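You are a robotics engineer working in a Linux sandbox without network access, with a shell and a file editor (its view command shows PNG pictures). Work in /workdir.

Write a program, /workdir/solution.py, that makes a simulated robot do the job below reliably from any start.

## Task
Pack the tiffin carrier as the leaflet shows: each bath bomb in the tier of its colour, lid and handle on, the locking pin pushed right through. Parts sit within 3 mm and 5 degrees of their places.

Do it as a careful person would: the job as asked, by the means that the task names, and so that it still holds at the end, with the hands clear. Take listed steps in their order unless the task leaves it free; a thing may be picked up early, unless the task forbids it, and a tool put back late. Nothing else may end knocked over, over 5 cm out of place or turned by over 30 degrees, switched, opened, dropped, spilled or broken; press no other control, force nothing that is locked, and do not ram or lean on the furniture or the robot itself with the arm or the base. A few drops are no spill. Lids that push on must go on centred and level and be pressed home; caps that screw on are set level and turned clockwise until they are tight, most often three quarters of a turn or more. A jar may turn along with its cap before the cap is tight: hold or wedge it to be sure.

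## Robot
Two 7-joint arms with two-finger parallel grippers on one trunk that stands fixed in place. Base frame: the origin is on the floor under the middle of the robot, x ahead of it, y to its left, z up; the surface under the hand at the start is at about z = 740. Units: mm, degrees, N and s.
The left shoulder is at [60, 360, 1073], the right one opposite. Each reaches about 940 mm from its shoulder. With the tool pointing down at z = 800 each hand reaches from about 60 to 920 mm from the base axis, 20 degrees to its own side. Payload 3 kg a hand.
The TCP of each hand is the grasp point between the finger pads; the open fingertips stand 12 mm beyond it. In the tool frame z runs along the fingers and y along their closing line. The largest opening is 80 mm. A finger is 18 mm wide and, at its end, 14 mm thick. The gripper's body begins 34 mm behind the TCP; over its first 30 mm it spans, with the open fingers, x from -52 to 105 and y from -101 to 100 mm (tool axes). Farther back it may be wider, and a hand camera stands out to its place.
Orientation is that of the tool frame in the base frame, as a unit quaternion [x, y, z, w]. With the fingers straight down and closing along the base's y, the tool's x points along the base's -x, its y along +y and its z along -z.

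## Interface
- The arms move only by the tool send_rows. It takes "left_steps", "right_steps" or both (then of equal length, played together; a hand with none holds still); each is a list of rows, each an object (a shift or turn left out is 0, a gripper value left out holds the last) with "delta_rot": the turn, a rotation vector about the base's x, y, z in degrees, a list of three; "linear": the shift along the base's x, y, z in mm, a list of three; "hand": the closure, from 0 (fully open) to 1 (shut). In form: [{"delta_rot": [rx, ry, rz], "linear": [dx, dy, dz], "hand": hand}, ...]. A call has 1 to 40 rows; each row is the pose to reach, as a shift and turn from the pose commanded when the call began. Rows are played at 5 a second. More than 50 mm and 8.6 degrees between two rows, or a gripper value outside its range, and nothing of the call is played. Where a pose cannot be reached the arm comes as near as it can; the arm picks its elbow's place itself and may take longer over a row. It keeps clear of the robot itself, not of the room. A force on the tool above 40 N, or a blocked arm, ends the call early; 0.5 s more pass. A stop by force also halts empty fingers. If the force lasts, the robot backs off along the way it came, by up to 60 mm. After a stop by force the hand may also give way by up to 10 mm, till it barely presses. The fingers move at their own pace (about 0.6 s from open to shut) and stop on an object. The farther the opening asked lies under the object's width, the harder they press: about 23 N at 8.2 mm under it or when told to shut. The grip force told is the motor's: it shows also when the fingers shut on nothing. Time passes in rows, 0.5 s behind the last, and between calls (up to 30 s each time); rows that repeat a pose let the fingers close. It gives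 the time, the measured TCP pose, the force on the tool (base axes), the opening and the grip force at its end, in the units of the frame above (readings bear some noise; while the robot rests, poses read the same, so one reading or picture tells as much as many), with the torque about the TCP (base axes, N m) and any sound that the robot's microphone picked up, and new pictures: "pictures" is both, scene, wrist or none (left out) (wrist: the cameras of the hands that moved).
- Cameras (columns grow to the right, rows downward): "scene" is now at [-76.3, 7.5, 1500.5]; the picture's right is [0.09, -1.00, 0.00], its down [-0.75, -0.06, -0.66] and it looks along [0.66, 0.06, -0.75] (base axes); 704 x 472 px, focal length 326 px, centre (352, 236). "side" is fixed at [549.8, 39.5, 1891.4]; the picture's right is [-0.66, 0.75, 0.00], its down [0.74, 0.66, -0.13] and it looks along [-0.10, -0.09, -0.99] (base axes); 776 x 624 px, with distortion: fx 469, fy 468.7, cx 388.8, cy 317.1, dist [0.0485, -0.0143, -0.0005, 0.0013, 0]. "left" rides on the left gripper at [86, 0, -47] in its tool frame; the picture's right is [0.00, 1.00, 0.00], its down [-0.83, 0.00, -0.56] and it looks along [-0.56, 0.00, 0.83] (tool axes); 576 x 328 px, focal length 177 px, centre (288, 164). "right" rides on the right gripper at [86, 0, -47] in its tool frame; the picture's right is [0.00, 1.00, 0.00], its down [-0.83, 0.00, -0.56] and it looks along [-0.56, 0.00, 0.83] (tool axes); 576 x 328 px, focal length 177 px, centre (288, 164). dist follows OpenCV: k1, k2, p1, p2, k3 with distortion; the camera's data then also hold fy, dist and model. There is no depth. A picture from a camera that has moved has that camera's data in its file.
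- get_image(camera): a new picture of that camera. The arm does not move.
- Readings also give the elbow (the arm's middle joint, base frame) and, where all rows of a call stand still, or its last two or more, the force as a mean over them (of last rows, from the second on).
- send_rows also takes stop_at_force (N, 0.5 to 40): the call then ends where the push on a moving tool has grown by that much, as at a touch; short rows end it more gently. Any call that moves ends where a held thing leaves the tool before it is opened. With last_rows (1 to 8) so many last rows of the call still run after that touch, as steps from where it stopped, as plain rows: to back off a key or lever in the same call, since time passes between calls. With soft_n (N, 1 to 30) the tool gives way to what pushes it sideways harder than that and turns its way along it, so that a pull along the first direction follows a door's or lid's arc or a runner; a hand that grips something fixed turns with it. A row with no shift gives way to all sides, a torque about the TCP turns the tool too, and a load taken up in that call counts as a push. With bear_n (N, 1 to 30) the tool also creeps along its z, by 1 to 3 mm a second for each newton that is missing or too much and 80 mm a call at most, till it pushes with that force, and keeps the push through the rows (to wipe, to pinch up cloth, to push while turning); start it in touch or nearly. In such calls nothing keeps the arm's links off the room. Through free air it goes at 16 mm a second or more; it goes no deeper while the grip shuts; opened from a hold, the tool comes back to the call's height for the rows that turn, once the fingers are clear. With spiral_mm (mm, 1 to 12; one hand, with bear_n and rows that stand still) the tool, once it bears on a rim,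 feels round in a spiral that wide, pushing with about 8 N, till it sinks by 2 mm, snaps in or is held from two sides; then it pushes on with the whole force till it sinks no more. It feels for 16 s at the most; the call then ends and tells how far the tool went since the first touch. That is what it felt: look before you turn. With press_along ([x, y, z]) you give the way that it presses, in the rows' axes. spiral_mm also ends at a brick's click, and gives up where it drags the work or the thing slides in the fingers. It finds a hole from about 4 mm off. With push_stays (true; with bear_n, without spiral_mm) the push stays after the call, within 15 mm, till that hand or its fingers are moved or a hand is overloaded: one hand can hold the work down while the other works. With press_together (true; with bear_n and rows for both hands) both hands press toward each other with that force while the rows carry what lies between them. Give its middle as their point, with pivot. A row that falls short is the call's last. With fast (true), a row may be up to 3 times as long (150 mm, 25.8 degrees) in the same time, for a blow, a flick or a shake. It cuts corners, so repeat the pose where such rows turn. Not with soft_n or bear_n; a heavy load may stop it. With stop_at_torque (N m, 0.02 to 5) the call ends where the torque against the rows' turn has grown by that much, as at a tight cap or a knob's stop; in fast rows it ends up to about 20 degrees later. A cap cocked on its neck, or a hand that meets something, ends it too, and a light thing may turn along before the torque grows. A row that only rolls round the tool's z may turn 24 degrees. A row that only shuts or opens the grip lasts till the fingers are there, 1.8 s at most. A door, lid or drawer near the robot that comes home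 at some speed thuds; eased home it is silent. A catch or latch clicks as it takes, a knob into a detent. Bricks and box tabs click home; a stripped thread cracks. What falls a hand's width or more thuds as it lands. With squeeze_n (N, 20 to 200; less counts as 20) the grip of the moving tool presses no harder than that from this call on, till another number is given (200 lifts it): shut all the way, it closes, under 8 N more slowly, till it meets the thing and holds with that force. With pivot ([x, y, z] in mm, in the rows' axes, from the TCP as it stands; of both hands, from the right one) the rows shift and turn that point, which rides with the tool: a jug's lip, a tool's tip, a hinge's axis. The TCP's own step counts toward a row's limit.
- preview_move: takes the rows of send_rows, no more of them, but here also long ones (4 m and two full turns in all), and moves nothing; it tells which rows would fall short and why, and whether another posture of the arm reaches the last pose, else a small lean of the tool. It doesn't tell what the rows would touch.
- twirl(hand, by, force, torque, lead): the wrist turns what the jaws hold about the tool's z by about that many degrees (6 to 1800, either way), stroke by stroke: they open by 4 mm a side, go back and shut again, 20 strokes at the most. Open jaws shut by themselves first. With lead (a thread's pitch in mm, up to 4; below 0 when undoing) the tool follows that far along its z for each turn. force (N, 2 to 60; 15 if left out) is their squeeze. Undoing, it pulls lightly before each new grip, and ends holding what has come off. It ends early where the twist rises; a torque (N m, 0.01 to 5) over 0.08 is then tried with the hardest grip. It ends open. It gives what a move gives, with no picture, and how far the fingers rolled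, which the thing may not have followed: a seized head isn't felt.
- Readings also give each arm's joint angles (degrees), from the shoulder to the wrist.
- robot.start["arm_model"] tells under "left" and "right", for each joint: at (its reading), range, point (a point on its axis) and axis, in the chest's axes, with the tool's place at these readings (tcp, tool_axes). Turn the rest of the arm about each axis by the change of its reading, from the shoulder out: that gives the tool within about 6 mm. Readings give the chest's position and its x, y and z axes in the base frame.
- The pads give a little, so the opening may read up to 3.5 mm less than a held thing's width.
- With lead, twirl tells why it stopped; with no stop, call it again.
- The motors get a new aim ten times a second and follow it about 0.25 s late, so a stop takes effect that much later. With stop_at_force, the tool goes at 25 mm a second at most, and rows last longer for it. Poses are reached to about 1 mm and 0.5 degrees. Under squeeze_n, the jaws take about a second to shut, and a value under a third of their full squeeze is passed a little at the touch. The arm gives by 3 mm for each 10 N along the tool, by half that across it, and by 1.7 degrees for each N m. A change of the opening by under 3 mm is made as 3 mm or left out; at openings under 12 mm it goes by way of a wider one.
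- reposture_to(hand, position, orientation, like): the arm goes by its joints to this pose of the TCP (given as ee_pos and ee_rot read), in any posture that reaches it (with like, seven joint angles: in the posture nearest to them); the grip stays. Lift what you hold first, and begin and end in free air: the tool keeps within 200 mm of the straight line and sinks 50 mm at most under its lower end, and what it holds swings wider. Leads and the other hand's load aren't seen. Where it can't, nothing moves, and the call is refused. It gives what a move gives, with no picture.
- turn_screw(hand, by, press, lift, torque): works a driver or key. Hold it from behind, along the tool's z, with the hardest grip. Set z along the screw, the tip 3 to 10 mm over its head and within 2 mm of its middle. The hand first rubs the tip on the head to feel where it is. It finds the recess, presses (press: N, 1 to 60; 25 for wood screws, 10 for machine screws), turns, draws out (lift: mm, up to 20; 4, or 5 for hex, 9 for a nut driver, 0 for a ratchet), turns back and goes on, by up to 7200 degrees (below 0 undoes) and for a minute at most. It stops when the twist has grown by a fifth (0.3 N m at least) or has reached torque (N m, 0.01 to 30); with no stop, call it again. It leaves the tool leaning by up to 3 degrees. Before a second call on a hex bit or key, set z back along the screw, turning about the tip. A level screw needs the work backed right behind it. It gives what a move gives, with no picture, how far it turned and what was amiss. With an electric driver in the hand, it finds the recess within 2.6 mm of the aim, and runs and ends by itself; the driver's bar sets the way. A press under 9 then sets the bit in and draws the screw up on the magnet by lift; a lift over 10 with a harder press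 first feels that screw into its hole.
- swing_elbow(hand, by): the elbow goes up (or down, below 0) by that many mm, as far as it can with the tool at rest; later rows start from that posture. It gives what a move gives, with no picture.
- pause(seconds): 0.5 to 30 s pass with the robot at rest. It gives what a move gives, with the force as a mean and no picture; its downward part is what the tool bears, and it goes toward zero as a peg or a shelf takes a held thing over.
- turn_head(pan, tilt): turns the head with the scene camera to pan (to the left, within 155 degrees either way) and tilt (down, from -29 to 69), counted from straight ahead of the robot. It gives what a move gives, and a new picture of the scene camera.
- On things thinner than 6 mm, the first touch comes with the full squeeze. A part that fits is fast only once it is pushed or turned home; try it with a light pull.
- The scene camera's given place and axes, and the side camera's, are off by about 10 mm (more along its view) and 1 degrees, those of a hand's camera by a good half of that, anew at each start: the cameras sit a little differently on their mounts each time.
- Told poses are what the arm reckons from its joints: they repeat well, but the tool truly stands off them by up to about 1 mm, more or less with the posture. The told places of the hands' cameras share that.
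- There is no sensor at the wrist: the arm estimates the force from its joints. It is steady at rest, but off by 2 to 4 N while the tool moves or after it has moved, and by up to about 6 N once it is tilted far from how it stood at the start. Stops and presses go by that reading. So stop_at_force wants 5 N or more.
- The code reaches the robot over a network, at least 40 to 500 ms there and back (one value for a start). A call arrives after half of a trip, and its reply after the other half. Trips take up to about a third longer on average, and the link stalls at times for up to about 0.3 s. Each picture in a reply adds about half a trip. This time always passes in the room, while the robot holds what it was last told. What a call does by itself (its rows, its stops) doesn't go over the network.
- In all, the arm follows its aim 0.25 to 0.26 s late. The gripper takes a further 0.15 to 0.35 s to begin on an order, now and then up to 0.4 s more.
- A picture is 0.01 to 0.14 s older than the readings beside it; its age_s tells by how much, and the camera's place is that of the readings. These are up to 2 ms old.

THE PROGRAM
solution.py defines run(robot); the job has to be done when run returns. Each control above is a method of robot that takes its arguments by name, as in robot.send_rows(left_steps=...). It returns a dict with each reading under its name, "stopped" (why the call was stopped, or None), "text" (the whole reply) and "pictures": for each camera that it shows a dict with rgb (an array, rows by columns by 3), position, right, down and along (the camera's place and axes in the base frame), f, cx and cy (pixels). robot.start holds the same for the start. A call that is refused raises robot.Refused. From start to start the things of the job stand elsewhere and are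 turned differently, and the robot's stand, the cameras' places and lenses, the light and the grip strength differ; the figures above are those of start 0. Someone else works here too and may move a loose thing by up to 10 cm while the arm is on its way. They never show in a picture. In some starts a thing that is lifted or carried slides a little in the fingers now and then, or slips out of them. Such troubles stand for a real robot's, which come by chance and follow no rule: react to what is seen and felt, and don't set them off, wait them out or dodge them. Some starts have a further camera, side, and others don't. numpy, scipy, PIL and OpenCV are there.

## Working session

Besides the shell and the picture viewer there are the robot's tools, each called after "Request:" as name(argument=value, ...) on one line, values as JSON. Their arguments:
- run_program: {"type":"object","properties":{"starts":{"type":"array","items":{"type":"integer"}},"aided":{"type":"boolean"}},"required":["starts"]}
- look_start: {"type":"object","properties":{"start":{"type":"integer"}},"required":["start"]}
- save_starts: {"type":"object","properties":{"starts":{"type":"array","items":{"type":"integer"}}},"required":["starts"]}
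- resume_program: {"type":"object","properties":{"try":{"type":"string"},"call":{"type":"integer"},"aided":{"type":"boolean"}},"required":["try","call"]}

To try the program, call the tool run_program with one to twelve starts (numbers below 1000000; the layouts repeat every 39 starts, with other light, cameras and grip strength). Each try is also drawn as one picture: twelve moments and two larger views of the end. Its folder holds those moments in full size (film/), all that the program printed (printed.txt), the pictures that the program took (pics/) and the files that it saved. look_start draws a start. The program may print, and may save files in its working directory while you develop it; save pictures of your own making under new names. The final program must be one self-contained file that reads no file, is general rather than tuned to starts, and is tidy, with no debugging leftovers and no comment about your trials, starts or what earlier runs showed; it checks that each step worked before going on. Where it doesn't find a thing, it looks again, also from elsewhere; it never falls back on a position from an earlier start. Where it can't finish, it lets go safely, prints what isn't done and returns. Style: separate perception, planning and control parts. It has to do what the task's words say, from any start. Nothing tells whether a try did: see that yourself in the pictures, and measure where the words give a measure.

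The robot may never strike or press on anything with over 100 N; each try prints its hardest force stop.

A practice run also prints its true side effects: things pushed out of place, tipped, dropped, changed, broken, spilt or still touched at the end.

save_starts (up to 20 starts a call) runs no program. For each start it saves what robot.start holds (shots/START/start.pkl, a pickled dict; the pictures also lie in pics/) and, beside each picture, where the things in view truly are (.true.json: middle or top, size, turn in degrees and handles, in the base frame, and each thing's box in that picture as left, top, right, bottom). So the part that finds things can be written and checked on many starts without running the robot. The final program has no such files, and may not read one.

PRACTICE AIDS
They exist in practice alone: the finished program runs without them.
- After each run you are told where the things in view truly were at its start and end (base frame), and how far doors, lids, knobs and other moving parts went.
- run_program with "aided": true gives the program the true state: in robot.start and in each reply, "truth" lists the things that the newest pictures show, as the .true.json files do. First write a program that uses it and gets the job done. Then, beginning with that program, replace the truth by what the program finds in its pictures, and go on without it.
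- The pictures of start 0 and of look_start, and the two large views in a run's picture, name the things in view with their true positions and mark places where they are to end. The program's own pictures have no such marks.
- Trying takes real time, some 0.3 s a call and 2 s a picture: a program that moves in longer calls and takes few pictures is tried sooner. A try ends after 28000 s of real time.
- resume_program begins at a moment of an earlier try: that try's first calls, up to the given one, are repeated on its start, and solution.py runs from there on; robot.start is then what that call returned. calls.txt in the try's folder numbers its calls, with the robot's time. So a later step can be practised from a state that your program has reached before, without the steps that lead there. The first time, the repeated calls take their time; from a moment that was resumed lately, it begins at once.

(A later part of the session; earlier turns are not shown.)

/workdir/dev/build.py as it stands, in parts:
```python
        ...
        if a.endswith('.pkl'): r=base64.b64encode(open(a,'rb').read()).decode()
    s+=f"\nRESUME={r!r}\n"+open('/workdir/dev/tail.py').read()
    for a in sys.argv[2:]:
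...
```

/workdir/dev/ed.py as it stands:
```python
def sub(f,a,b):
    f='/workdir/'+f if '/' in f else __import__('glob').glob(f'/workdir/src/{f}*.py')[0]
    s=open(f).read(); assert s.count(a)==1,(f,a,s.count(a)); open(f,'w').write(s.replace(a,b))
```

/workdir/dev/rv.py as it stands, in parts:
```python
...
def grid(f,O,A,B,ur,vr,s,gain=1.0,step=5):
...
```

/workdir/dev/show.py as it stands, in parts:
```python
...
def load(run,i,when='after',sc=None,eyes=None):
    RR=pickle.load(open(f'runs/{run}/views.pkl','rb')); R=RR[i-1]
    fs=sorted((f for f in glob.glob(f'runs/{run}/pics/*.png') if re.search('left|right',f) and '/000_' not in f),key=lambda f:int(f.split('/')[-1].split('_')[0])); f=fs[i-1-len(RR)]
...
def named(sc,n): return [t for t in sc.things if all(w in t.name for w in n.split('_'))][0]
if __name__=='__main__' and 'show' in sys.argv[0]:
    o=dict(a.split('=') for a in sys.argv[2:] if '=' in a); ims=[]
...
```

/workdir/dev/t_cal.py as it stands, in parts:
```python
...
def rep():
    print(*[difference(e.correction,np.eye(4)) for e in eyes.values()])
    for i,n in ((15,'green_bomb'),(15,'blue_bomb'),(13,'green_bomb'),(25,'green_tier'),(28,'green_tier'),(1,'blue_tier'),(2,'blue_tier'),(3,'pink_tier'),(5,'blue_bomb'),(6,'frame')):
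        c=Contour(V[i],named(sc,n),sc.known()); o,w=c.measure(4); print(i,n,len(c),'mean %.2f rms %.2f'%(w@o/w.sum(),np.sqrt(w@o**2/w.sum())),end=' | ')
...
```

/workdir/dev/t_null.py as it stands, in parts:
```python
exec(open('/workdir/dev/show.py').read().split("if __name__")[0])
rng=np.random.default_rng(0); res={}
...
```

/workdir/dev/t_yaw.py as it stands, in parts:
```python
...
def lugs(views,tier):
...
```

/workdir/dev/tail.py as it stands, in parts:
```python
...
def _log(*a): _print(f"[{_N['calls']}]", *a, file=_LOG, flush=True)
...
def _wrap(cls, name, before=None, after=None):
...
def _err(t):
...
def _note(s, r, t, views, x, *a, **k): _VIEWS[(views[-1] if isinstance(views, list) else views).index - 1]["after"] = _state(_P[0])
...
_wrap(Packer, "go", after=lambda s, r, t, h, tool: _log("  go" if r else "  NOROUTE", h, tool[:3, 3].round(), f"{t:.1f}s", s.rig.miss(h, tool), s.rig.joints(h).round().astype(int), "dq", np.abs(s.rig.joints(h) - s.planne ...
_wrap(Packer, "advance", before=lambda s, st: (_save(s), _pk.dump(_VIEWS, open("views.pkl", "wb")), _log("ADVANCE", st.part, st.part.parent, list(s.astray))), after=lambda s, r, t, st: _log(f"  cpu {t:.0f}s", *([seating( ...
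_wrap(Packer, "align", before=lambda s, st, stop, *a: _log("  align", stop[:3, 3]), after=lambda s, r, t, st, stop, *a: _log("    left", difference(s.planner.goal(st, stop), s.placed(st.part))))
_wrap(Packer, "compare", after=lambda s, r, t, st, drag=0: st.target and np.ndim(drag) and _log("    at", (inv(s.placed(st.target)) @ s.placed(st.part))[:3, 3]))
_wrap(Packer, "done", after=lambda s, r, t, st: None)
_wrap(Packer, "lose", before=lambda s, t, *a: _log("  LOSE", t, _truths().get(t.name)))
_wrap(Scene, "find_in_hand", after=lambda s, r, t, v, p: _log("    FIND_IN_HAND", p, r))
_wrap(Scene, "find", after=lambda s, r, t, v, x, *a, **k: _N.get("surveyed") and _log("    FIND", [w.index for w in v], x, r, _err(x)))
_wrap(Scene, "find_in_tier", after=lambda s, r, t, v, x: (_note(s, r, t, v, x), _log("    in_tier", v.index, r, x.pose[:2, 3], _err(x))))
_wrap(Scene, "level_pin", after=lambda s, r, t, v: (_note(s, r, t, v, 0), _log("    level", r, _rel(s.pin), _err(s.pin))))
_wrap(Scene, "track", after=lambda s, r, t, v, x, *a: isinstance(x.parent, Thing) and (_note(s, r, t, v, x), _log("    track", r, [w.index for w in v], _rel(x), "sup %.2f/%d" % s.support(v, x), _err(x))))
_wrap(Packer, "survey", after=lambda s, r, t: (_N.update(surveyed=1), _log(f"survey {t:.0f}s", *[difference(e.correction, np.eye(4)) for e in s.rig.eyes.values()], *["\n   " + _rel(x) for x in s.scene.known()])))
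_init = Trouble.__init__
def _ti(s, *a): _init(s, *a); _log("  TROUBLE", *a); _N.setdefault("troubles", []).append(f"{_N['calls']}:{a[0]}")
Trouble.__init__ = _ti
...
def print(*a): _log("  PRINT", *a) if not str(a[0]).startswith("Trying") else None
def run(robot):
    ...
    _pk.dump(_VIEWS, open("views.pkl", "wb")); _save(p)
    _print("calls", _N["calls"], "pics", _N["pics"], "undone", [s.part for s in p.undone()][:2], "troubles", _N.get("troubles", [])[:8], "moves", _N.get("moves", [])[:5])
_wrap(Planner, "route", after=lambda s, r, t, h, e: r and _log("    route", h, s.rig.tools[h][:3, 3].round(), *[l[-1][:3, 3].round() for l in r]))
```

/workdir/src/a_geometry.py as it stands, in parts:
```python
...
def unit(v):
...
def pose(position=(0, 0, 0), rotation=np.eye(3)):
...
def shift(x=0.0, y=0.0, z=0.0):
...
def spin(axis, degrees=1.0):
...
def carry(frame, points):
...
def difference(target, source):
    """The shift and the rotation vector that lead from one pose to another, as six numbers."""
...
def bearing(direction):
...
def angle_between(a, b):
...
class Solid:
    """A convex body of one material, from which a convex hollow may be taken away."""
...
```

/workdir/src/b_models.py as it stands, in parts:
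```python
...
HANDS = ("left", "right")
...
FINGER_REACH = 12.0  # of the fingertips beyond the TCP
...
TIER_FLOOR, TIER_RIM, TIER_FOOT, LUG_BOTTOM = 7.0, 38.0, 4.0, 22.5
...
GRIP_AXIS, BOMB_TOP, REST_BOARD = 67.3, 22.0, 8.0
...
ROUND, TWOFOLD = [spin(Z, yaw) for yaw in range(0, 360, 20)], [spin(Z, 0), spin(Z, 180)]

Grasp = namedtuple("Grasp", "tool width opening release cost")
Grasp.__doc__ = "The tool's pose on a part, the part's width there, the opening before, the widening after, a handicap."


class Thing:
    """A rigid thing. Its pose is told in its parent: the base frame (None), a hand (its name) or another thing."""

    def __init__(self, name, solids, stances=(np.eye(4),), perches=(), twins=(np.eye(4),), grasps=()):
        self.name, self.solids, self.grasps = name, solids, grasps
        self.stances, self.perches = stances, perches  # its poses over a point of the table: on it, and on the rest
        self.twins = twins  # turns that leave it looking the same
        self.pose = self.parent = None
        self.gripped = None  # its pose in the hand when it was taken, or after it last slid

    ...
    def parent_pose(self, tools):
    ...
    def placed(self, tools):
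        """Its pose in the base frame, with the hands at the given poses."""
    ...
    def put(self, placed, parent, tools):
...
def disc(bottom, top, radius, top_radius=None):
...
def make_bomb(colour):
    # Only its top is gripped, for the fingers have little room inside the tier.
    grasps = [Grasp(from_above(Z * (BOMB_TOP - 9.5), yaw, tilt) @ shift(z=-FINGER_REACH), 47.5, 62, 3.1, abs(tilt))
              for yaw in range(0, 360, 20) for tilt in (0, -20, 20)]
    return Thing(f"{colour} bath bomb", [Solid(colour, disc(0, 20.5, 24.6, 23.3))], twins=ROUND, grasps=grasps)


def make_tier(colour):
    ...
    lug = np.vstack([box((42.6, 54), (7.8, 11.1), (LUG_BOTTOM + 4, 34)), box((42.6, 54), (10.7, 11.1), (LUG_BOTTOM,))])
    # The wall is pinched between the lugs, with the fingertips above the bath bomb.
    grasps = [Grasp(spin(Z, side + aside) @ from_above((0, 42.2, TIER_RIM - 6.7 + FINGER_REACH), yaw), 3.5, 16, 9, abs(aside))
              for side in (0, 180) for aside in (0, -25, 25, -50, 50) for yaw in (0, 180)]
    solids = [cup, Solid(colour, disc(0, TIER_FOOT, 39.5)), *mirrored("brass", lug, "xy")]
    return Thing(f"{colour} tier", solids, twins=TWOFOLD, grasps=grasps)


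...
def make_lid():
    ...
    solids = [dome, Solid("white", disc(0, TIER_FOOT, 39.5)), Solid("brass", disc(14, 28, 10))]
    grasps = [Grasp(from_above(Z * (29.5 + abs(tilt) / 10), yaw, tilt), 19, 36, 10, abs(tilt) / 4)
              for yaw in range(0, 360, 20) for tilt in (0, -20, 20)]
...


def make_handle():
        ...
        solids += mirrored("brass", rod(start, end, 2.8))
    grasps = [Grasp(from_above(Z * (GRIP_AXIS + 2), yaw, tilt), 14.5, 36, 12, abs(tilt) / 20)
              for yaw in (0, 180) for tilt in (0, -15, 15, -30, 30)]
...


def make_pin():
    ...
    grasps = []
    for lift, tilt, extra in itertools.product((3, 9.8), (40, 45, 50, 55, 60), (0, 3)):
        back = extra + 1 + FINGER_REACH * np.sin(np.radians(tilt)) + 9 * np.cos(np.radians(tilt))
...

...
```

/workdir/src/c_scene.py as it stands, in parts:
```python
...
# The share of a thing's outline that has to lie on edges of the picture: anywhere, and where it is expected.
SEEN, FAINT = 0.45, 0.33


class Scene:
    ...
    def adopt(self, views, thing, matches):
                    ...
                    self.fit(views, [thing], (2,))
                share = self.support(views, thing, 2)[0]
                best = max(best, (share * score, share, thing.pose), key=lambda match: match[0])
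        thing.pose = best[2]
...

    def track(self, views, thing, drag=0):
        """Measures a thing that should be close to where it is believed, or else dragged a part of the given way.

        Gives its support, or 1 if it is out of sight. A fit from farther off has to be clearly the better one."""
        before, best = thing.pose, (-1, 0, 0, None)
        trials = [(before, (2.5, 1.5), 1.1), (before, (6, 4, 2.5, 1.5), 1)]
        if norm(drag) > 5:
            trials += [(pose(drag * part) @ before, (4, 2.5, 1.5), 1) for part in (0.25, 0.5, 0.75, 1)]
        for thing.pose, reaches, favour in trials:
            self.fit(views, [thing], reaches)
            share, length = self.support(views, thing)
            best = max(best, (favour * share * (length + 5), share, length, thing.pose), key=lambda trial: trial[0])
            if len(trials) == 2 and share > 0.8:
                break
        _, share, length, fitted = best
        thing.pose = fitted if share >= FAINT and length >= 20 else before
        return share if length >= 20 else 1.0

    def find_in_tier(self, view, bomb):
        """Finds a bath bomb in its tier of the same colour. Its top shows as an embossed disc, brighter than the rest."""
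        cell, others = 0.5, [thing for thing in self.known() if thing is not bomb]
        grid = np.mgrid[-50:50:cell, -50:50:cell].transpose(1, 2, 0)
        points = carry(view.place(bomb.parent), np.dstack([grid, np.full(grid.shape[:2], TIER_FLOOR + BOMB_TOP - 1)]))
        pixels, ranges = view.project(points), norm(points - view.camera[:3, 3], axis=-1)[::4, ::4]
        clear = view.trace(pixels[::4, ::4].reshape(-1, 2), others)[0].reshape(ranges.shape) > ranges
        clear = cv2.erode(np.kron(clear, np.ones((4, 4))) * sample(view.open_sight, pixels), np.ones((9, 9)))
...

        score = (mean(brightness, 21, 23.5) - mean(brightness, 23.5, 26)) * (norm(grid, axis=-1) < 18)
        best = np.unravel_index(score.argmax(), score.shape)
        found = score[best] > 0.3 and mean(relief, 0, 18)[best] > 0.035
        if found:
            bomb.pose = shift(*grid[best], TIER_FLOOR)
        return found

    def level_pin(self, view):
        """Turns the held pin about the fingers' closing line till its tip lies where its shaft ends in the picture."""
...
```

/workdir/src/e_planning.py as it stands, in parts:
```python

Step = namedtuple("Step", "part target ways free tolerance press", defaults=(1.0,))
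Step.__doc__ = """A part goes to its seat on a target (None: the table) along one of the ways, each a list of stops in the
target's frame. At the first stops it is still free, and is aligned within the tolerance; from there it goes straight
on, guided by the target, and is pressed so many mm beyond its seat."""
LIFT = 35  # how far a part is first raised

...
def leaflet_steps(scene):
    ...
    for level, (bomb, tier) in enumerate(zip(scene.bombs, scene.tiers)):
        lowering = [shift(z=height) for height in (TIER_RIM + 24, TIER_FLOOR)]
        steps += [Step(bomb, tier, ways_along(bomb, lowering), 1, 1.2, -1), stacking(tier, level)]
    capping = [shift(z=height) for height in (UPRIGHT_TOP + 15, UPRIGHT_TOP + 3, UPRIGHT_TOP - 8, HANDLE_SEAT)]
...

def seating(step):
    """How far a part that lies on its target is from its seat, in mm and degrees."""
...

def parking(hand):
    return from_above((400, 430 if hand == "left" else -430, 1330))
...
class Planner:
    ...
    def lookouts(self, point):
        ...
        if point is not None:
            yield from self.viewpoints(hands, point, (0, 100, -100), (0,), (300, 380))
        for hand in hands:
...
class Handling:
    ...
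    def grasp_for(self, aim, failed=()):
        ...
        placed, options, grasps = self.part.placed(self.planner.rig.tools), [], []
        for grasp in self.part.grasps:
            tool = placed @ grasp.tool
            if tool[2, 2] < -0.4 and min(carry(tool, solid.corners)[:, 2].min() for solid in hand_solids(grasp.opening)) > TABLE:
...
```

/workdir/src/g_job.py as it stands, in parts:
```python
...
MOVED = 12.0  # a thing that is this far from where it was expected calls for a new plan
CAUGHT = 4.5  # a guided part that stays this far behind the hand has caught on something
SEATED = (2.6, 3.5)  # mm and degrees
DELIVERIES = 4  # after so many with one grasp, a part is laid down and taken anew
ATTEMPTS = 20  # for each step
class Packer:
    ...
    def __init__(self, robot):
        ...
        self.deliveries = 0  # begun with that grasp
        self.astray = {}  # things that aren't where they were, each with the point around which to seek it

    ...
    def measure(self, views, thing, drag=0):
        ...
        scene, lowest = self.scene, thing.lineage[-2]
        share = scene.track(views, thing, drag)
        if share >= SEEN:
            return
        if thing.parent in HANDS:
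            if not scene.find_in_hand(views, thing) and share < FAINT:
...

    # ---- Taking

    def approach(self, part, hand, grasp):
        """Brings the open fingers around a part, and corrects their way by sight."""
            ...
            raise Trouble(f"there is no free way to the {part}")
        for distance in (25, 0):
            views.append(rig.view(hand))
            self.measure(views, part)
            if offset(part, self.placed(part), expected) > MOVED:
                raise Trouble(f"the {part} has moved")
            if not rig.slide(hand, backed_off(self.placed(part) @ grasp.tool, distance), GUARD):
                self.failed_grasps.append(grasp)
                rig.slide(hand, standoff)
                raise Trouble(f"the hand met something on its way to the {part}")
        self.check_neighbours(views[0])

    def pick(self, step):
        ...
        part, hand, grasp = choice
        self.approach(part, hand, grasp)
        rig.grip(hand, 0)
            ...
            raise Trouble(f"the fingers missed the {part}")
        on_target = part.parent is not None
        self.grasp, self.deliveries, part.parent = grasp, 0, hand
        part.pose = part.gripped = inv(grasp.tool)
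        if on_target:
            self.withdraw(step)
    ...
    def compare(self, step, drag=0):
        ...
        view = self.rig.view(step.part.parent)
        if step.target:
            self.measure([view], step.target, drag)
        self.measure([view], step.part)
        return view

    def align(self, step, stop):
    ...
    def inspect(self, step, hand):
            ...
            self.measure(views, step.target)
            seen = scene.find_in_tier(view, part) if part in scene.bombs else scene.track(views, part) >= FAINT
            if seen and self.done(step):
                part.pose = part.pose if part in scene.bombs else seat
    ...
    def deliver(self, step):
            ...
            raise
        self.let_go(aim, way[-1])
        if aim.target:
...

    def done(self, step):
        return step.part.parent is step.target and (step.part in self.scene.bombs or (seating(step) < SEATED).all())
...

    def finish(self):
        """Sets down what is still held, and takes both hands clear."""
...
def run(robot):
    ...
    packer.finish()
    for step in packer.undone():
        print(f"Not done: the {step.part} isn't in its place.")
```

View /workdir/dev/m0.png

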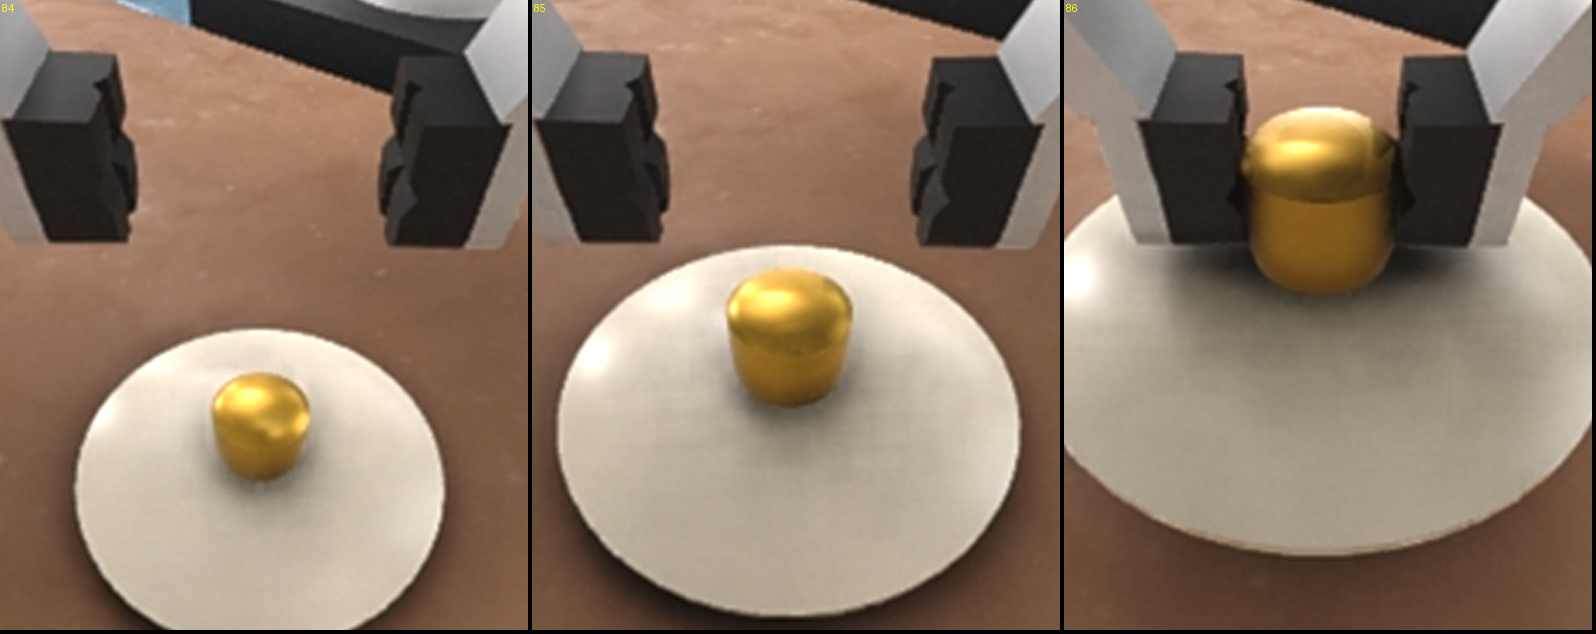

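```bash
cd /workdir; python - <<'EOF'
exec(open('dev/ed.py').read())
sub('b_mod','''Grasp = namedtuple("Grasp", "tool width opening release cost")
Grasp.__doc__ = "The tool's pose on a part, the part's width there, the opening before, the widening after, a handicap."
''','''Grasp = namedtuple("Grasp", "tool width opening release cost hug", defaults=(0,))
Grasp.__doc__ = """The tool's pose on a part, the part's width there, the opening before, the widening after, a handicap,
and a step along the closing line by which one finger hugs the part for the last stretch of its way."""
HUG_DEPTH = 14.0  # that stretch
BOMB_GRIP, TIER_ROOM = 16.0, 9.5  # how far down a bath bomb the fingers reach: in the open, and inside a tier
''')
sub('b_mod','''    # Only its top is gripped, for the fingers have little room inside the tier.
    grasps = [Grasp(from_above(Z * (BOMB_TOP - 9.5), yaw, tilt) @ shift(z=-FINGER_REACH), 47.5, 62, 3.1, abs(tilt))
              for yaw in range(0, 360, 20) for tilt in (0, -20, 20)]
''','''    grasps = [Grasp(from_above(Z * (BOMB_TOP - BOMB_GRIP), yaw, tilt) @ shift(z=-FINGER_REACH), 47.5, 62, 3.1, abs(tilt))
              for yaw in range(0, 360, 20) for tilt in (0, -20, 20)]
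    # Inside a tier the fingers have room only across the tier's middle. The bomb's x points away from there.
    grasps += [Grasp(from_above((-aside, 0, BOMB_TOP - TIER_ROOM + 1 + FINGER_REACH), yaw), 47.5, 51.4, 3.1, 25)
               for aside in (2, 4, 6, 8, 10, 12, 14.5) for yaw in (0, 180)]
''')
sub('b_mod','''    # The wall is pinched between the lugs, with the fingertips above the bath bomb.
    grasps = [Grasp(spin(Z, side + aside) @ from_above((0, 42.2, TIER_RIM - 6.7 + FINGER_REACH), yaw), 3.5, 16, 9, abs(aside))
              for side in (0, 180) for aside in (0, -25, 25, -50, 50) for yaw in (0, 180)]
''','''    # The wall is pinched between the lugs. The inner finger hugs it to get past the bath bomb.
    wall = (0, 42.0, TIER_RIM - 6 - HUG_DEPTH + FINGER_REACH)
    grasps = [Grasp(spin(Z, side + aside) @ from_above(wall, yaw), 3.5, 13, 4.5, abs(aside), hug)
              for side in (0, 180) for aside in (0, -25, 25, -50, 50) for yaw, hug in ((0, 5.8), (180, -5.8))]
''')
sub('b_mod',"from_above(Z * (29.5 + abs(tilt) / 10), yaw, tilt)","from_above(Z * (27.5 + abs(tilt) / 10), yaw, tilt)")
sub('b_mod',"from_above(Z * (GRIP_AXIS + 2), yaw, tilt)","from_above(Z * (GRIP_AXIS - 3), yaw, tilt)")
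sub('b_mod',"itertools.product((3, 9.8), (40, 45, 50, 55, 60), (0, 3))","itertools.product((0, 3, 9.8), (40, 45, 50, 55, 60), (0, 3))")
sub('e_pl','''        lowering = [shift(z=height) for height in (TIER_RIM + 24, TIER_FLOOR)]
        steps += [Step(bomb, tier, ways_along(bomb, lowering), 1, 1.2, -1), stacking(tier, level)]''','''        # The fingers go as deep into the tier as they can, which leaves the bomb a few mm above the floor.
        lowering = [shift(z=height) for height in (TIER_RIM + 24, TIER_FLOOR + BOMB_GRIP - TIER_ROOM)]
        steps += [Step(bomb, tier, ways_along(bomb, lowering), 1, 1.2, -0.5), stacking(tier, level)]''')
s=open('src/c_scene.py').read()
a=s.index('    def track('); b=s.index('    def find_in_tier(')
s=s[:a]+'''    def track(self, views, thing, drag=0):
        """Measures a thing that should be close to where it is believed, and gives its support and its outline's length.

        It may also have been dragged a part of the given way, or have slid down in the fingers; a tier on the table may
        have its lugs elsewhere. A fit from such a start has to be clearly the better one."""
        before, best = (thing.pose, thing.gripped), (-1,)
        if thing.parent in HANDS:
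            drag = views[-1].tools[thing.parent][2, :3] * -14
        trials = [(np.eye(4), (2.5, 1.5), 1.1), (np.eye(4), (6, 4, 2.5, 1.5), 1)]
        if norm(drag) > 5:
            trials += [(pose(drag * part), (4, 2.5, 1.5), 1) for part in (0.25, 0.5, 0.75, 1)]
        if thing in self.tiers and thing.parent is None:
            trials.append((thing.pose @ spin(Z, lug_bearing(views, thing)) @ inv(thing.pose), (4, 2.5, 1.5), 1))
        for motion, reaches, favour in trials:
            thing.pose, thing.gripped = (motion @ start for start in before)
            self.fit(views, [thing], reaches)
            share, length = self.support(views, thing)
            best = max(best, (favour * share * (length + 5), share, length, thing.pose, thing.gripped), key=lambda t: t[0])
            if share > 0.85 and length > 60:
                break
        _, share, length, *fitted = best
        thing.pose, thing.gripped = fitted if share >= FAINT and length >= LEAST_OUTLINE else before
        return share, length

'''+s[b:]
open('src/c_scene.py','w').write(s)
sub('c_sc',"SEEN, FAINT = 0.45, 0.33\n","SEEN, FAINT = 0.45, 0.33\nLEAST_OUTLINE = 20  # with fewer points of its outline in view, a thing counts as out of sight\n")
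sub('b_mod',"self.gripped = None  # its pose","self.gripped = np.eye(4)  # its pose")
sub('c_sc',"            bomb.pose = shift(*grid[best], TIER_FLOOR)\n","            bomb.pose = shift(*grid[best], TIER_FLOOR) @ spin(Z, bearing(grid[best]))\n")
sub('c_sc','''                share = self.support(views, thing, 2)[0]
''','''                share, length = self.support(views, thing, 2)
                share *= length >= LEAST_OUTLINE
''')
sub('g_job','''        share = scene.track(views, thing, drag)
        if share >= SEEN:
            return
''','''        share, length = scene.track(views, thing, drag)
        if share >= SEEN or (length < LEAST_OUTLINE and thing.parent is not None):
            return
''')
sub('g_job',"else scene.track(views, part) >= FAINT","else scene.track(views, part)[0] >= FAINT")
sub('g_job','''        for distance in (25, 0):
            views.append(rig.view(hand))
            self.measure(views, part)
            if offset(part, self.placed(part), expected) > MOVED:
                raise Trouble(f"the {part} has moved")
            if not rig.slide(hand, backed_off(self.placed(part) @ grasp.tool, distance), GUARD):
                self.failed_grasps.append(grasp)
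                rig.slide(hand, standoff)
                raise Trouble(f"the hand met something on its way to the {part}")
        self.check_neighbours(views[0])
''','''        for distance in (30, HUG_DEPTH if grasp.hug else 0):
            views.append(rig.view(hand))
            self.measure(views, part.parent or part)
            if len(views) == 1:
                self.check_neighbours(views[0])
                self.check_bomb(views[0], part.parent or part)
            if offset(part, self.placed(part), expected) > MOVED:
                raise Trouble(f"the {part} has moved")
            if not rig.slide(hand, backed_off(self.placed(part) @ grasp.tool, distance), GUARD):
                self.failed_grasps.append(grasp)
                rig.slide(hand, standoff)
                raise Trouble(f"the hand met something on its way to the {part}")
        if grasp.hug:
            rig.slide(hand, rig.aims[hand] @ shift(y=grasp.hug), GUARD)
            rig.slide(hand, rig.aims[hand] @ shift(z=HUG_DEPTH), GUARD)
''')
sub('g_job','''    # ---- Taking
''','''    def check_bomb(self, view, thing):
        """If the thing is a filled tier, makes sure that its bath bomb is still inside."""
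        for bomb in self.scene.bombs:
            if bomb.parent is thing and not self.scene.find_in_tier(view, bomb):
                self.lose(bomb, "isn't in its tier")

    # ---- Taking
''')
sub('g_job','''        self.grasp, self.deliveries, part.parent = grasp, 0, hand
        part.pose = part.gripped = inv(grasp.tool)
''','''        shortfall = (inv(rig.tools[hand]) @ self.placed(part) @ grasp.tool)[2, 3]
        self.grasp, self.deliveries, part.parent = grasp, 0, hand
        part.pose = part.gripped = shift(z=shortfall) @ inv(grasp.tool)
''')
sub('g_job','''        if step.target:
            self.measure([view], step.target, drag)
        self.measure([view], step.part)
''','''        if step.target:
            self.measure([view], step.target, drag)
        if step.target not in self.scene.tiers:  # a bath bomb has no outline against its own tier
            self.measure([view], step.part)
''')
s=open('dev/tail.py').read()
s=s.replace('_log("    track", r, [w','_log("    track", [w')
open('dev/tail.py','w').write(s)
EOF
sed -n '/def seek/,/def lose/p' src/g_job.py; grep -n "def put" -A4 src/b_models.py; grep -n "\.put(" src/*.py; (python dev/t_plan.py $(seq 0 19) > dev/p0.txt &  python dev/t_plan.py $(seq 20 38) > dev/p1.txt; wait); cat dev/p0.txt dev/p1.txt
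```

```text
    def seek(self, thing):
        """Looks for a thing from one place after another, till two pictures agree on it."""
        around, views = self.astray[thing], []
        for view in self.pictures(self.planner.lookouts(around)):
            views.append(view)
            if len(views) > 1 and self.scene.find(views[-6:], thing, around if len(views) < 5 else None):
                del self.astray[thing]
                return
        raise Trouble(f"the {thing} is nowhere to be seen")

    def lose(self, thing, why="isn't where it was"):
64:    def put(self, placed, parent, tools):
65-        self.parent = parent
66-        self.pose = inv(self.parent_pose(tools)) @ placed
67-
68-    @cached_property
3 hhan r4
4 bbom r25
6 llid r5 | hhan r4
11 gbom via(gbom,l20) via(gbom,l20) via(gbom,l20) 25s
13 pbom r25
15 bbom via(bbom,r20) l0 10s
16 hhan r4
17 pbom r25
18 bbom via(bbom,r0) l0
21 lpin via(lpin,l5) l2 12s
23 lpin via(lpin,r6) r3 10s
24 hhan r4
28 bbom via(bbom,r20) l0 10s
32 gbom via(gbom,r0) l0
34 gbom via(gbom,r0) l0 9s | ybom via(ybom,l20) l0 13s | lpin via(lpin,r2) l2 17s
36 gbom via(gbom,r20) l0 10s
37 lpin via(lpin,r6) l2 14s
38 bbom via(bbom,r0) l0
```

```bash
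cd /workdir; python - <<'EOF'
exec(open('dev/ed.py').read())
sub('b_mod','''twins=(np.eye(4),), grasps=()):
        self.name, self.solids, self.grasps = name, solids, grasps
''','''twins=(np.eye(4),), grasps=(), tight_grasps=()):
        self.name, self.solids = name, solids
        self.grasps, self.tight_grasps = grasps, tight_grasps or grasps  # on the table, and in or on another part
''')
sub('b_mod','''    grasps += [Grasp(from_above((-aside, 0, BOMB_TOP - TIER_ROOM + 1 + FINGER_REACH), yaw), 47.5, 51.4, 3.1, 25)
               for aside in (2, 4, 6, 8, 10, 12, 14.5) for yaw in (0, 180)]
    return Thing(f"{colour} bath bomb", [Solid(colour, disc(0, 20.5, 24.6, 23.3))], twins=ROUND, grasps=grasps)
''','''    tight = [Grasp(from_above((-aside, 0, BOMB_TOP - TIER_ROOM + 1 + FINGER_REACH), yaw), 47.5, 51.4, 3.1, 0)
             for aside in (0, 2, 4, 6, 8, 10, 12, 14.5) for yaw in (0, 180)]
    solids = [Solid(colour, disc(0, 20.5, 24.6, 23.3))]
    return Thing(f"{colour} bath bomb", solids, twins=ROUND, grasps=grasps, tight_grasps=tight)
''')
sub('b_mod','''    def put(self, placed, parent, tools):
        self.parent = parent
        self.pose = inv(self.parent_pose(tools)) @ placed

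''','')
sub('e_pl',"        for grasp in self.part.grasps:\n","        for grasp in self.part.tight_grasps if self.part.parent else self.part.grasps:\n")
sub('e_pl',"(0, 100, -100), (0,), (300, 380))","(0, 100, -100), (0,), (240, 300, 380))")
sub('c_sc','''    def find_in_tier(self, view, bomb):
        """Finds a bath bomb in its tier of the same colour. Its top shows as an embossed disc, brighter than the rest."""
        cell, others = 0.5, [thing for thing in self.known() if thing is not bomb]
        grid = np.mgrid[-50:50:cell, -50:50:cell].transpose(1, 2, 0)
        points = carry(view.place(bomb.parent), np.dstack''','''    def find_in_tier(self, view, bomb, tier):
        """Seeks a bath bomb in a tier. Its top shows as an embossed disc; in its own tier as a brighter one."""
        cell, others = 0.5, [thing for thing in self.known() if thing is not bomb]
        grid = np.mgrid[-50:50:cell, -50:50:cell].transpose(1, 2, 0)
        points = carry(view.place(tier), np.dstack''')
sub('c_sc','''        score = (mean(brightness, 21, 23.5) - mean(brightness, 23.5, 26)) * (norm(grid, axis=-1) < 18)
''','''        colour = bomb.solids[0].material
        signal = brightness if colour == tier.solids[0].material else sample(view.material(colour), pixels)
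        score = (mean(signal, 21, 23.5) - mean(signal, 23.5, 26)) * (norm(grid, axis=-1) < 18)
''')
sub('c_sc',"            bomb.pose = shift(*grid[best], TIER_FLOOR) @","            bomb.parent, bomb.pose = tier, shift(*grid[best], TIER_FLOOR) @")
sub('g_job',"scene.find_in_tier(view, part) if","scene.find_in_tier(view, part, step.target) if")
sub('g_job',"not self.scene.find_in_tier(view, bomb):","not self.scene.find_in_tier(view, bomb, thing):")
s=open('dev/tail.py').read()
s=s.replace('after=lambda s, r, t, v, x: (_note(s, r, t, v, x), _log("    in_tier", v.index, r,','after=lambda s, r, t, v, x, tier: (_note(s, r, t, v, x), _log("    in_tier", v.index, tier, r,')
open('dev/tail.py','w').write(s)
EOF
cat > dev/t_bomb.py <<'EOF'
exec(open('/workdir/dev/show.py').read().split("if __name__")[0])
src=open('/workdir/src/c_scene.py').read().replace("        return found\n\n    def level","        return round(float(score[best]),2), round(float(mean(relief, 0, 18)[best]),3), grid[best]\n\n    def level"); exec(src)
res={}
for run in sys.argv[1:]:
    RR=pickle.load(open(f'runs/{run}/views.pkl','rb'))
    for R_ in RR[20:95]:
        v,sc,_=load(run,R_['index'],'after')
        for t,b in zip(sc.tiers,sc.bombs):
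            if t.parent is not None or b.holder is not None: continue
            c=carry(t.pose,Z*29); px=v.project(c); d=norm(c-v.camera[:3,3]); ob=angle_between(v.camera[:3,3]-c,Z)
            if not(60<px[0]<516 and 100<px[1]<290) or d>340 or ob>42: continue
            tb=R_['truth'].get(b.name); inside=tb is not None and norm(np.array(tb['centre'][:2])-c[:2])<20
            if tb is None and b.parent is t: continue
            r=sc.find_in_tier(v,b,t); e=norm(carry(t.pose,np.r_[r[2],0])[:2]-tb['centre'][:2]) if inside else 0
            res.setdefault((inside,int(d//60)*60),[]).append((r[0],r[1],round(float(e),1),t.name[0],run[-2:],R_['index']))
for k in sorted(res):
    r=res[k]; print(k,len(r),'score',sorted(r,reverse=not k[0])[:3],'relief',sorted(r,key=lambda x:x[1],reverse=not k[0])[:2],'err',max(x[2] for x in r))
EOF
python dev/t_bomb.py 027_start1 027_start2 027_start4 027_start5 027_start6 027_start7 &
python dev/t_plan.py 4 11 13 17 25; wait
```

```text
4 bbom via(btie,l0) r0 16s
11 gbom via(gbom,r0) l0
(np.False_, 120) 4 score [(0.18, 0.017, 0.0, 'b', 't4', 77), (0.17, 0.016, 0.0, 'b', 't4', 82), (0.1, 0.005, 0.0, 'p', 't7', 37)] relief [(0.18, 0.017, 0.0, 'b', 't4', 77), (0.17, 0.016, 0.0, 'b', 't4', 82)] err 0.0
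(np.False_, 240) 7 score [(0.14, 0.041, 0.0, 'p', 't7', 65), (0.11, 0.005, 0.0, 'y', 't1', 34), (0.08, 0.007, 0.0, 'p', 't7', 64)] relief [(0.14, 0.041, 0.0, 'p', 't7', 65), (0.08, 0.007, 0.0, 'p', 't7', 64)] err 0.0
(np.False_, 300) 5 score [(0.09, 0.003, 0.0, 'y', 't5', 30), (0.06, 0.006, 0.0, 'p', 't7', 48), (0.06, 0.005, 0.0, 'p', 't7', 49)] relief [(0.06, 0.006, 0.0, 'p', 't7', 48), (0.06, 0.005, 0.0, 'p', 't2', 49)] err 0.0
(np.True_, 60) 3 score [(0.67, 0.157, 2.3, 'p', 't1', 59), (0.78, 0.13, 1.3, 'y', 't1', 43), (0.79, 0.184, 1.2, 'g', 't1', 27)] relief [(0.78, 0.13, 1.3, 'y', 't1', 43), (0.67, 0.157, 2.3, 'p', 't1', 59)] err 2.3
(np.True_, 120) 43 score [(0.42, 0.07, 1.1, 'p', 't4', 66), (0.55, 0.116, 0.7, 'y', 't5', 41), (0.57, 0.074, 1.3, 'p', 't4', 65)] relief [(0.62, 0.057, 1.3, 'y', 't4', 46), (0.42, 0.07, 1.1, 'p', 't4', 66)] err 2.4
13 pbom via(ptie,r0) l0 12s
17 pbom via(ptie,l0) l0 11s
```

```bash
cd /workdir; python - <<'EOF'
exec(open('dev/ed.py').read())
sub('g_job','''        """Looks for a thing from one place after another, till two pictures agree on it."""
        around, views = self.astray[thing], []
        for view in self.pictures(self.planner.lookouts(around)):
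            views.append(view)
            if len(views) > 1 and self.scene.find(views[-6:], thing, around if len(views) < 5 else None):
''','''        """Looks for a thing from one place after another, till two pictures agree on it or one shows it in a tier."""
        scene, around, views = self.scene, self.astray[thing], []
        for view in self.pictures(self.planner.lookouts(around)):
            views.append(view)
            if (any(scene.find_in_tier(view, thing, tier) for tier in scene.empty_tiers(view) if thing in scene.bombs)
                    or len(views) > 1 and scene.find(views[-6:], thing, around if len(views) < 5 else None)):
''')
sub('c_sc','''    def find_in_tier(self''','''    def empty_tiers(self, view):
        """Yields the tiers on the table that are believed empty and that the picture shows from close above."""
        for tier in self.tiers:
            if self.members(tier) == [tier] and tier.parent is None:
                sight = view.camera[:3, 3] - tier.pose[:3, 3]
                if norm(sight) < 330 and angle_between(sight, Z) < 45 and self.track([view], tier)[0] >= SEEN:
                    yield tier

    def find_in_tier(self''')
sub('g_job','''        """If the thing is a filled tier, makes sure that its bath bomb is still inside."""
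        for bomb in self.scene.bombs:
            if bomb.parent is thing and not self.scene.find_in_tier(view, bomb, thing):
                self.lose(bomb, "isn't in its tier")
''','''        """If the thing is a filled tier on the table, makes sure that the bath bomb is still inside."""
        for bomb in self.scene.bombs:
            if bomb.parent is thing and thing.parent is None and not self.scene.find_in_tier(view, bomb, thing):
                self.lose(bomb, "isn't in its tier")
''')
sub('g_job','''    def approach(self, part, hand, grasp):''','''    def approach(self, step, part, hand, grasp):''')
sub('g_job','''        self.approach(part, hand, grasp)''','''        self.approach(step, part, hand, grasp)''')
sub('g_job','''            if offset(part, self.placed(part), expected) > MOVED:
''','''            if offset(part, self.placed(part), expected) > (TIGHT if part.parent else MOVED) or self.due() is not step:
''')
sub('g_job','''CAUGHT = ''','''TIGHT = 4.0  # the same for a part in or on another
CAUGHT = ''')
sub('g_job',"        on_target = part.parent is not None\n","        on_target = part.parent is self.scene.frame\n")
a=open('src/g_job.py').read(); i=a.index('    def done(self, step):'); j=a.index('    def finish(self):')
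a=a[:i]+'''    def settled(self, step):
        """Whether to leave a step be. A bath bomb that won't come to its tier's middle is left inside as it is."""
        part, target = step[:2]
        return seated(step) or (part in self.scene.bombs and part.parent is target
                                and (target.parent is not None or self.attempts[part] > ATTEMPTS / 2))

    def due(self):
        return next((step for step in self.steps if not self.settled(step)), None)

    def advance(self, step):
        load = self.scene.held()
        sought = [thing for thing in self.astray if not load or thing is step.target]
        if sought:
            self.seek(sought[0])
        elif load:
            self.deliveries += 1
            self.deliver(step if load in (step.part, step.target) and self.deliveries <= DELIVERIES else None)
        else:
            self.pick(step)

    def work(self):
        self.survey()
        while (step := self.due()) and self.attempts[step.part] < ATTEMPTS:
            try:
                self.advance(step)
            except Trouble as trouble:
                print(f"Trying anew: {trouble}.")
            self.attempts[step.part] += 1

'''+a[j:]
a=a.replace("if seen and self.done(step):","if seen and seated(step):").replace('''    for step in packer.undone():
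        print(''','''    for step in itertools.filterfalse(seated, packer.steps):
        print(''').replace("SEATED = (2.6, 3.5)  # mm and degrees\n","").replace('''        self.astray = {}''','''        self.attempts = Counter()
        self.astray = {}''')
open('src/g_job.py','w').write(a)
sub('e_pl','''def parking(hand):''','''def seated(step):
    if step.part.parent is not step.target:
        return False
    if step.target.parent_of_bomb:
        pass


def parking(hand):''')
a=open('src/e_planning.py').read(); i=a.index('def seating(step):'); j=a.index('def parking(hand):')
a=a[:i]+'''def seated(step):
    """Whether the step's part lies on its target, on its seat."""
    if step.part.parent is not step.target:
        return False
    misses = np.array([difference(step.part.pose @ shift(z=step.drop), way[-1]) for way in step.ways])
    if len(step.part.twins) > 2:  # a turn about its own axis makes no odds
        axis = difference(step.part.twins[1], step.part.twins[0])[3:]
        misses[:, 3:] = np.cross(misses[:, 3:], unit(axis))
    return (norm(misses.reshape(-1, 2, 3), axis=2) < SEATED).all(1).any()


'''+a[j:]
a=a.replace('''"part target ways free tolerance press", defaults=(1.0,))''','''"part target ways free tolerance press drop", defaults=(1.0, 0.0))''')
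a=a.replace('''on, guided by the target, and is pressed so many mm beyond its seat."""
''','''on, guided by the target, and is pressed so many mm beyond the last stop, or let go there to drop so many mm."""
SEATED = (2.7, 3.5)  # mm and degrees
''')
a=a.replace('''        lowering = [shift(z=height) for height in (TIER_RIM + 24, TIER_FLOOR + BOMB_GRIP - TIER_ROOM)]
        steps += [Step(bomb, tier, ways_along(bomb, lowering), 1, 1.2, -0.5), stacking(tier, level)]''','''        drop = BOMB_GRIP - TIER_ROOM + 0.5
        lowering = [shift(z=height) for height in (TIER_RIM + 24, TIER_FLOOR + drop)]
        steps += [Step(bomb, tier, ways_along(bomb, lowering), 1, 1.2, 0, drop), stacking(tier, level)]''')
open('src/e_planning.py','w').write(a)
sub('g_job',"self.let_go(aim, way[-1])","self.let_go(aim, shift(z=-aim.drop) @ way[-1])")
s=open('dev/tail.py').read()
s=s.replace('[seating(st), _err(st.part)]','[seated(st), _err(st.part)]').replace('_wrap(Packer, "done", after=lambda s, r, t, st: None)\n','').replace('[s.part for s in p.undone()][:2]','[s.part for s in p.steps if not seated(s)][:3]').replace('''f"{_N['calls']}:{a[0]}")''','''f"{_N['calls']}:{a[0].replace('the ','').replace('bath ','')[:44]}")''')
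open('dev/tail.py','w').write(s)
EOF
cat > dev/t2.py <<'EOF'
exec(open('/workdir/dev/show.py').read().split("if __name__")[0])
src=open('/workdir/src/c_scene.py').read().replace("        return found\n\n    def level","        return round(float(score[best]),2), round(float(mean(relief, 0, 18)[best]),3), grid[best]\n\n    def level"); exec(src)
for i in (81,82,83,84):
    v,sc,_=load('027_start7',i,'before'); b=sc.bombs[3]; b.parent=None; b.pose=shift(0,0,740)
    print(i,[(t,sc.find_in_tier(v,b,t)) for t in list(sc.empty_tiers(v))])
for i in (66,67):
    v,sc,_=load('027_start7',i,'before'); t=sc.tiers[2]; print(bearing(t.pose[:,0]),sc.track([v],t),bearing(t.pose[:,0]),sc.find_in_tier(v,sc.bombs[2],t))
for run,i,n in (('027_start4',90,'blue_bomb'),('027_start7',68,'pink_tier'),('027_start6',61,'pink_bomb')):
    v,sc,_=load(run,i,'before'); t=named(sc,n); p=t.pose.copy()
    for dz in (0,-4,-8):
        t.pose=t.gripped=shift(z=dz)@p; t0=time.time(); r=sc.track([v],t); print(n,dz,np.round(r,2),difference(t.pose,p),round(time.time()-t0,1))
EOF
python dev/t2.py; python dev/build.py dev
```

```text
81 []
82 []
83 [(blue tier, (0.68, 0.187, array([-0.5,  3. ])))]
84 [(blue tier, (0.67, 0.213, array([0., 3.])))]
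49.781308241355795 (np.float64(0.9180327868852459), 117) -39.58672726765814 (0.08, 0.009, array([-2., -7.]))
49.69991890115533 (np.float64(0.9083333333333333), 115) -39.69885365194861 (0.12, 0.009, array([ 6. , -7.5]))
blue_bomb 0 [ 0.85 76.  ] [ 0.77  0.36  6.24 -1.02  1.94 -0.01] 0.0
blue_bomb -4 [ 0.85 76.  ] [ 0.8   0.38  6.21 -1.16  1.92 -0.02] 0.0
blue_bomb -8 [ 0.84 75.  ] [ 0.9   0.38  6.13 -1.08  2.04 -0.02] 0.0
pink_tier 0 [  0.61 142.  ] [ 0.08 -0.72  3.47  0.02 -0.29  0.01] 0.2
pink_tier -4 [  0.61 142.  ] [-0.   -0.64  3.57 -0.03 -0.33 -0.09] 0.1
pink_tier -8 [  0.61 142.  ] [ 0.02 -0.68  3.54 -0.   -0.31 -0.13] 0.1
pink_bomb 0 [ 0.89 76.  ] [ 0.44 -0.15  6.83  0.12  1.41 -0.15] 0.1
pink_bomb -4 [ 0.86 74.  ] [ 0.72 -0.15  6.63  0.28  1.69 -0.11] 0.0
pink_bomb -8 [ 0.81 75.  ] [ 1.37 -0.26  6.08  0.47  2.46 -0.15] 0.0
1806 lines
```

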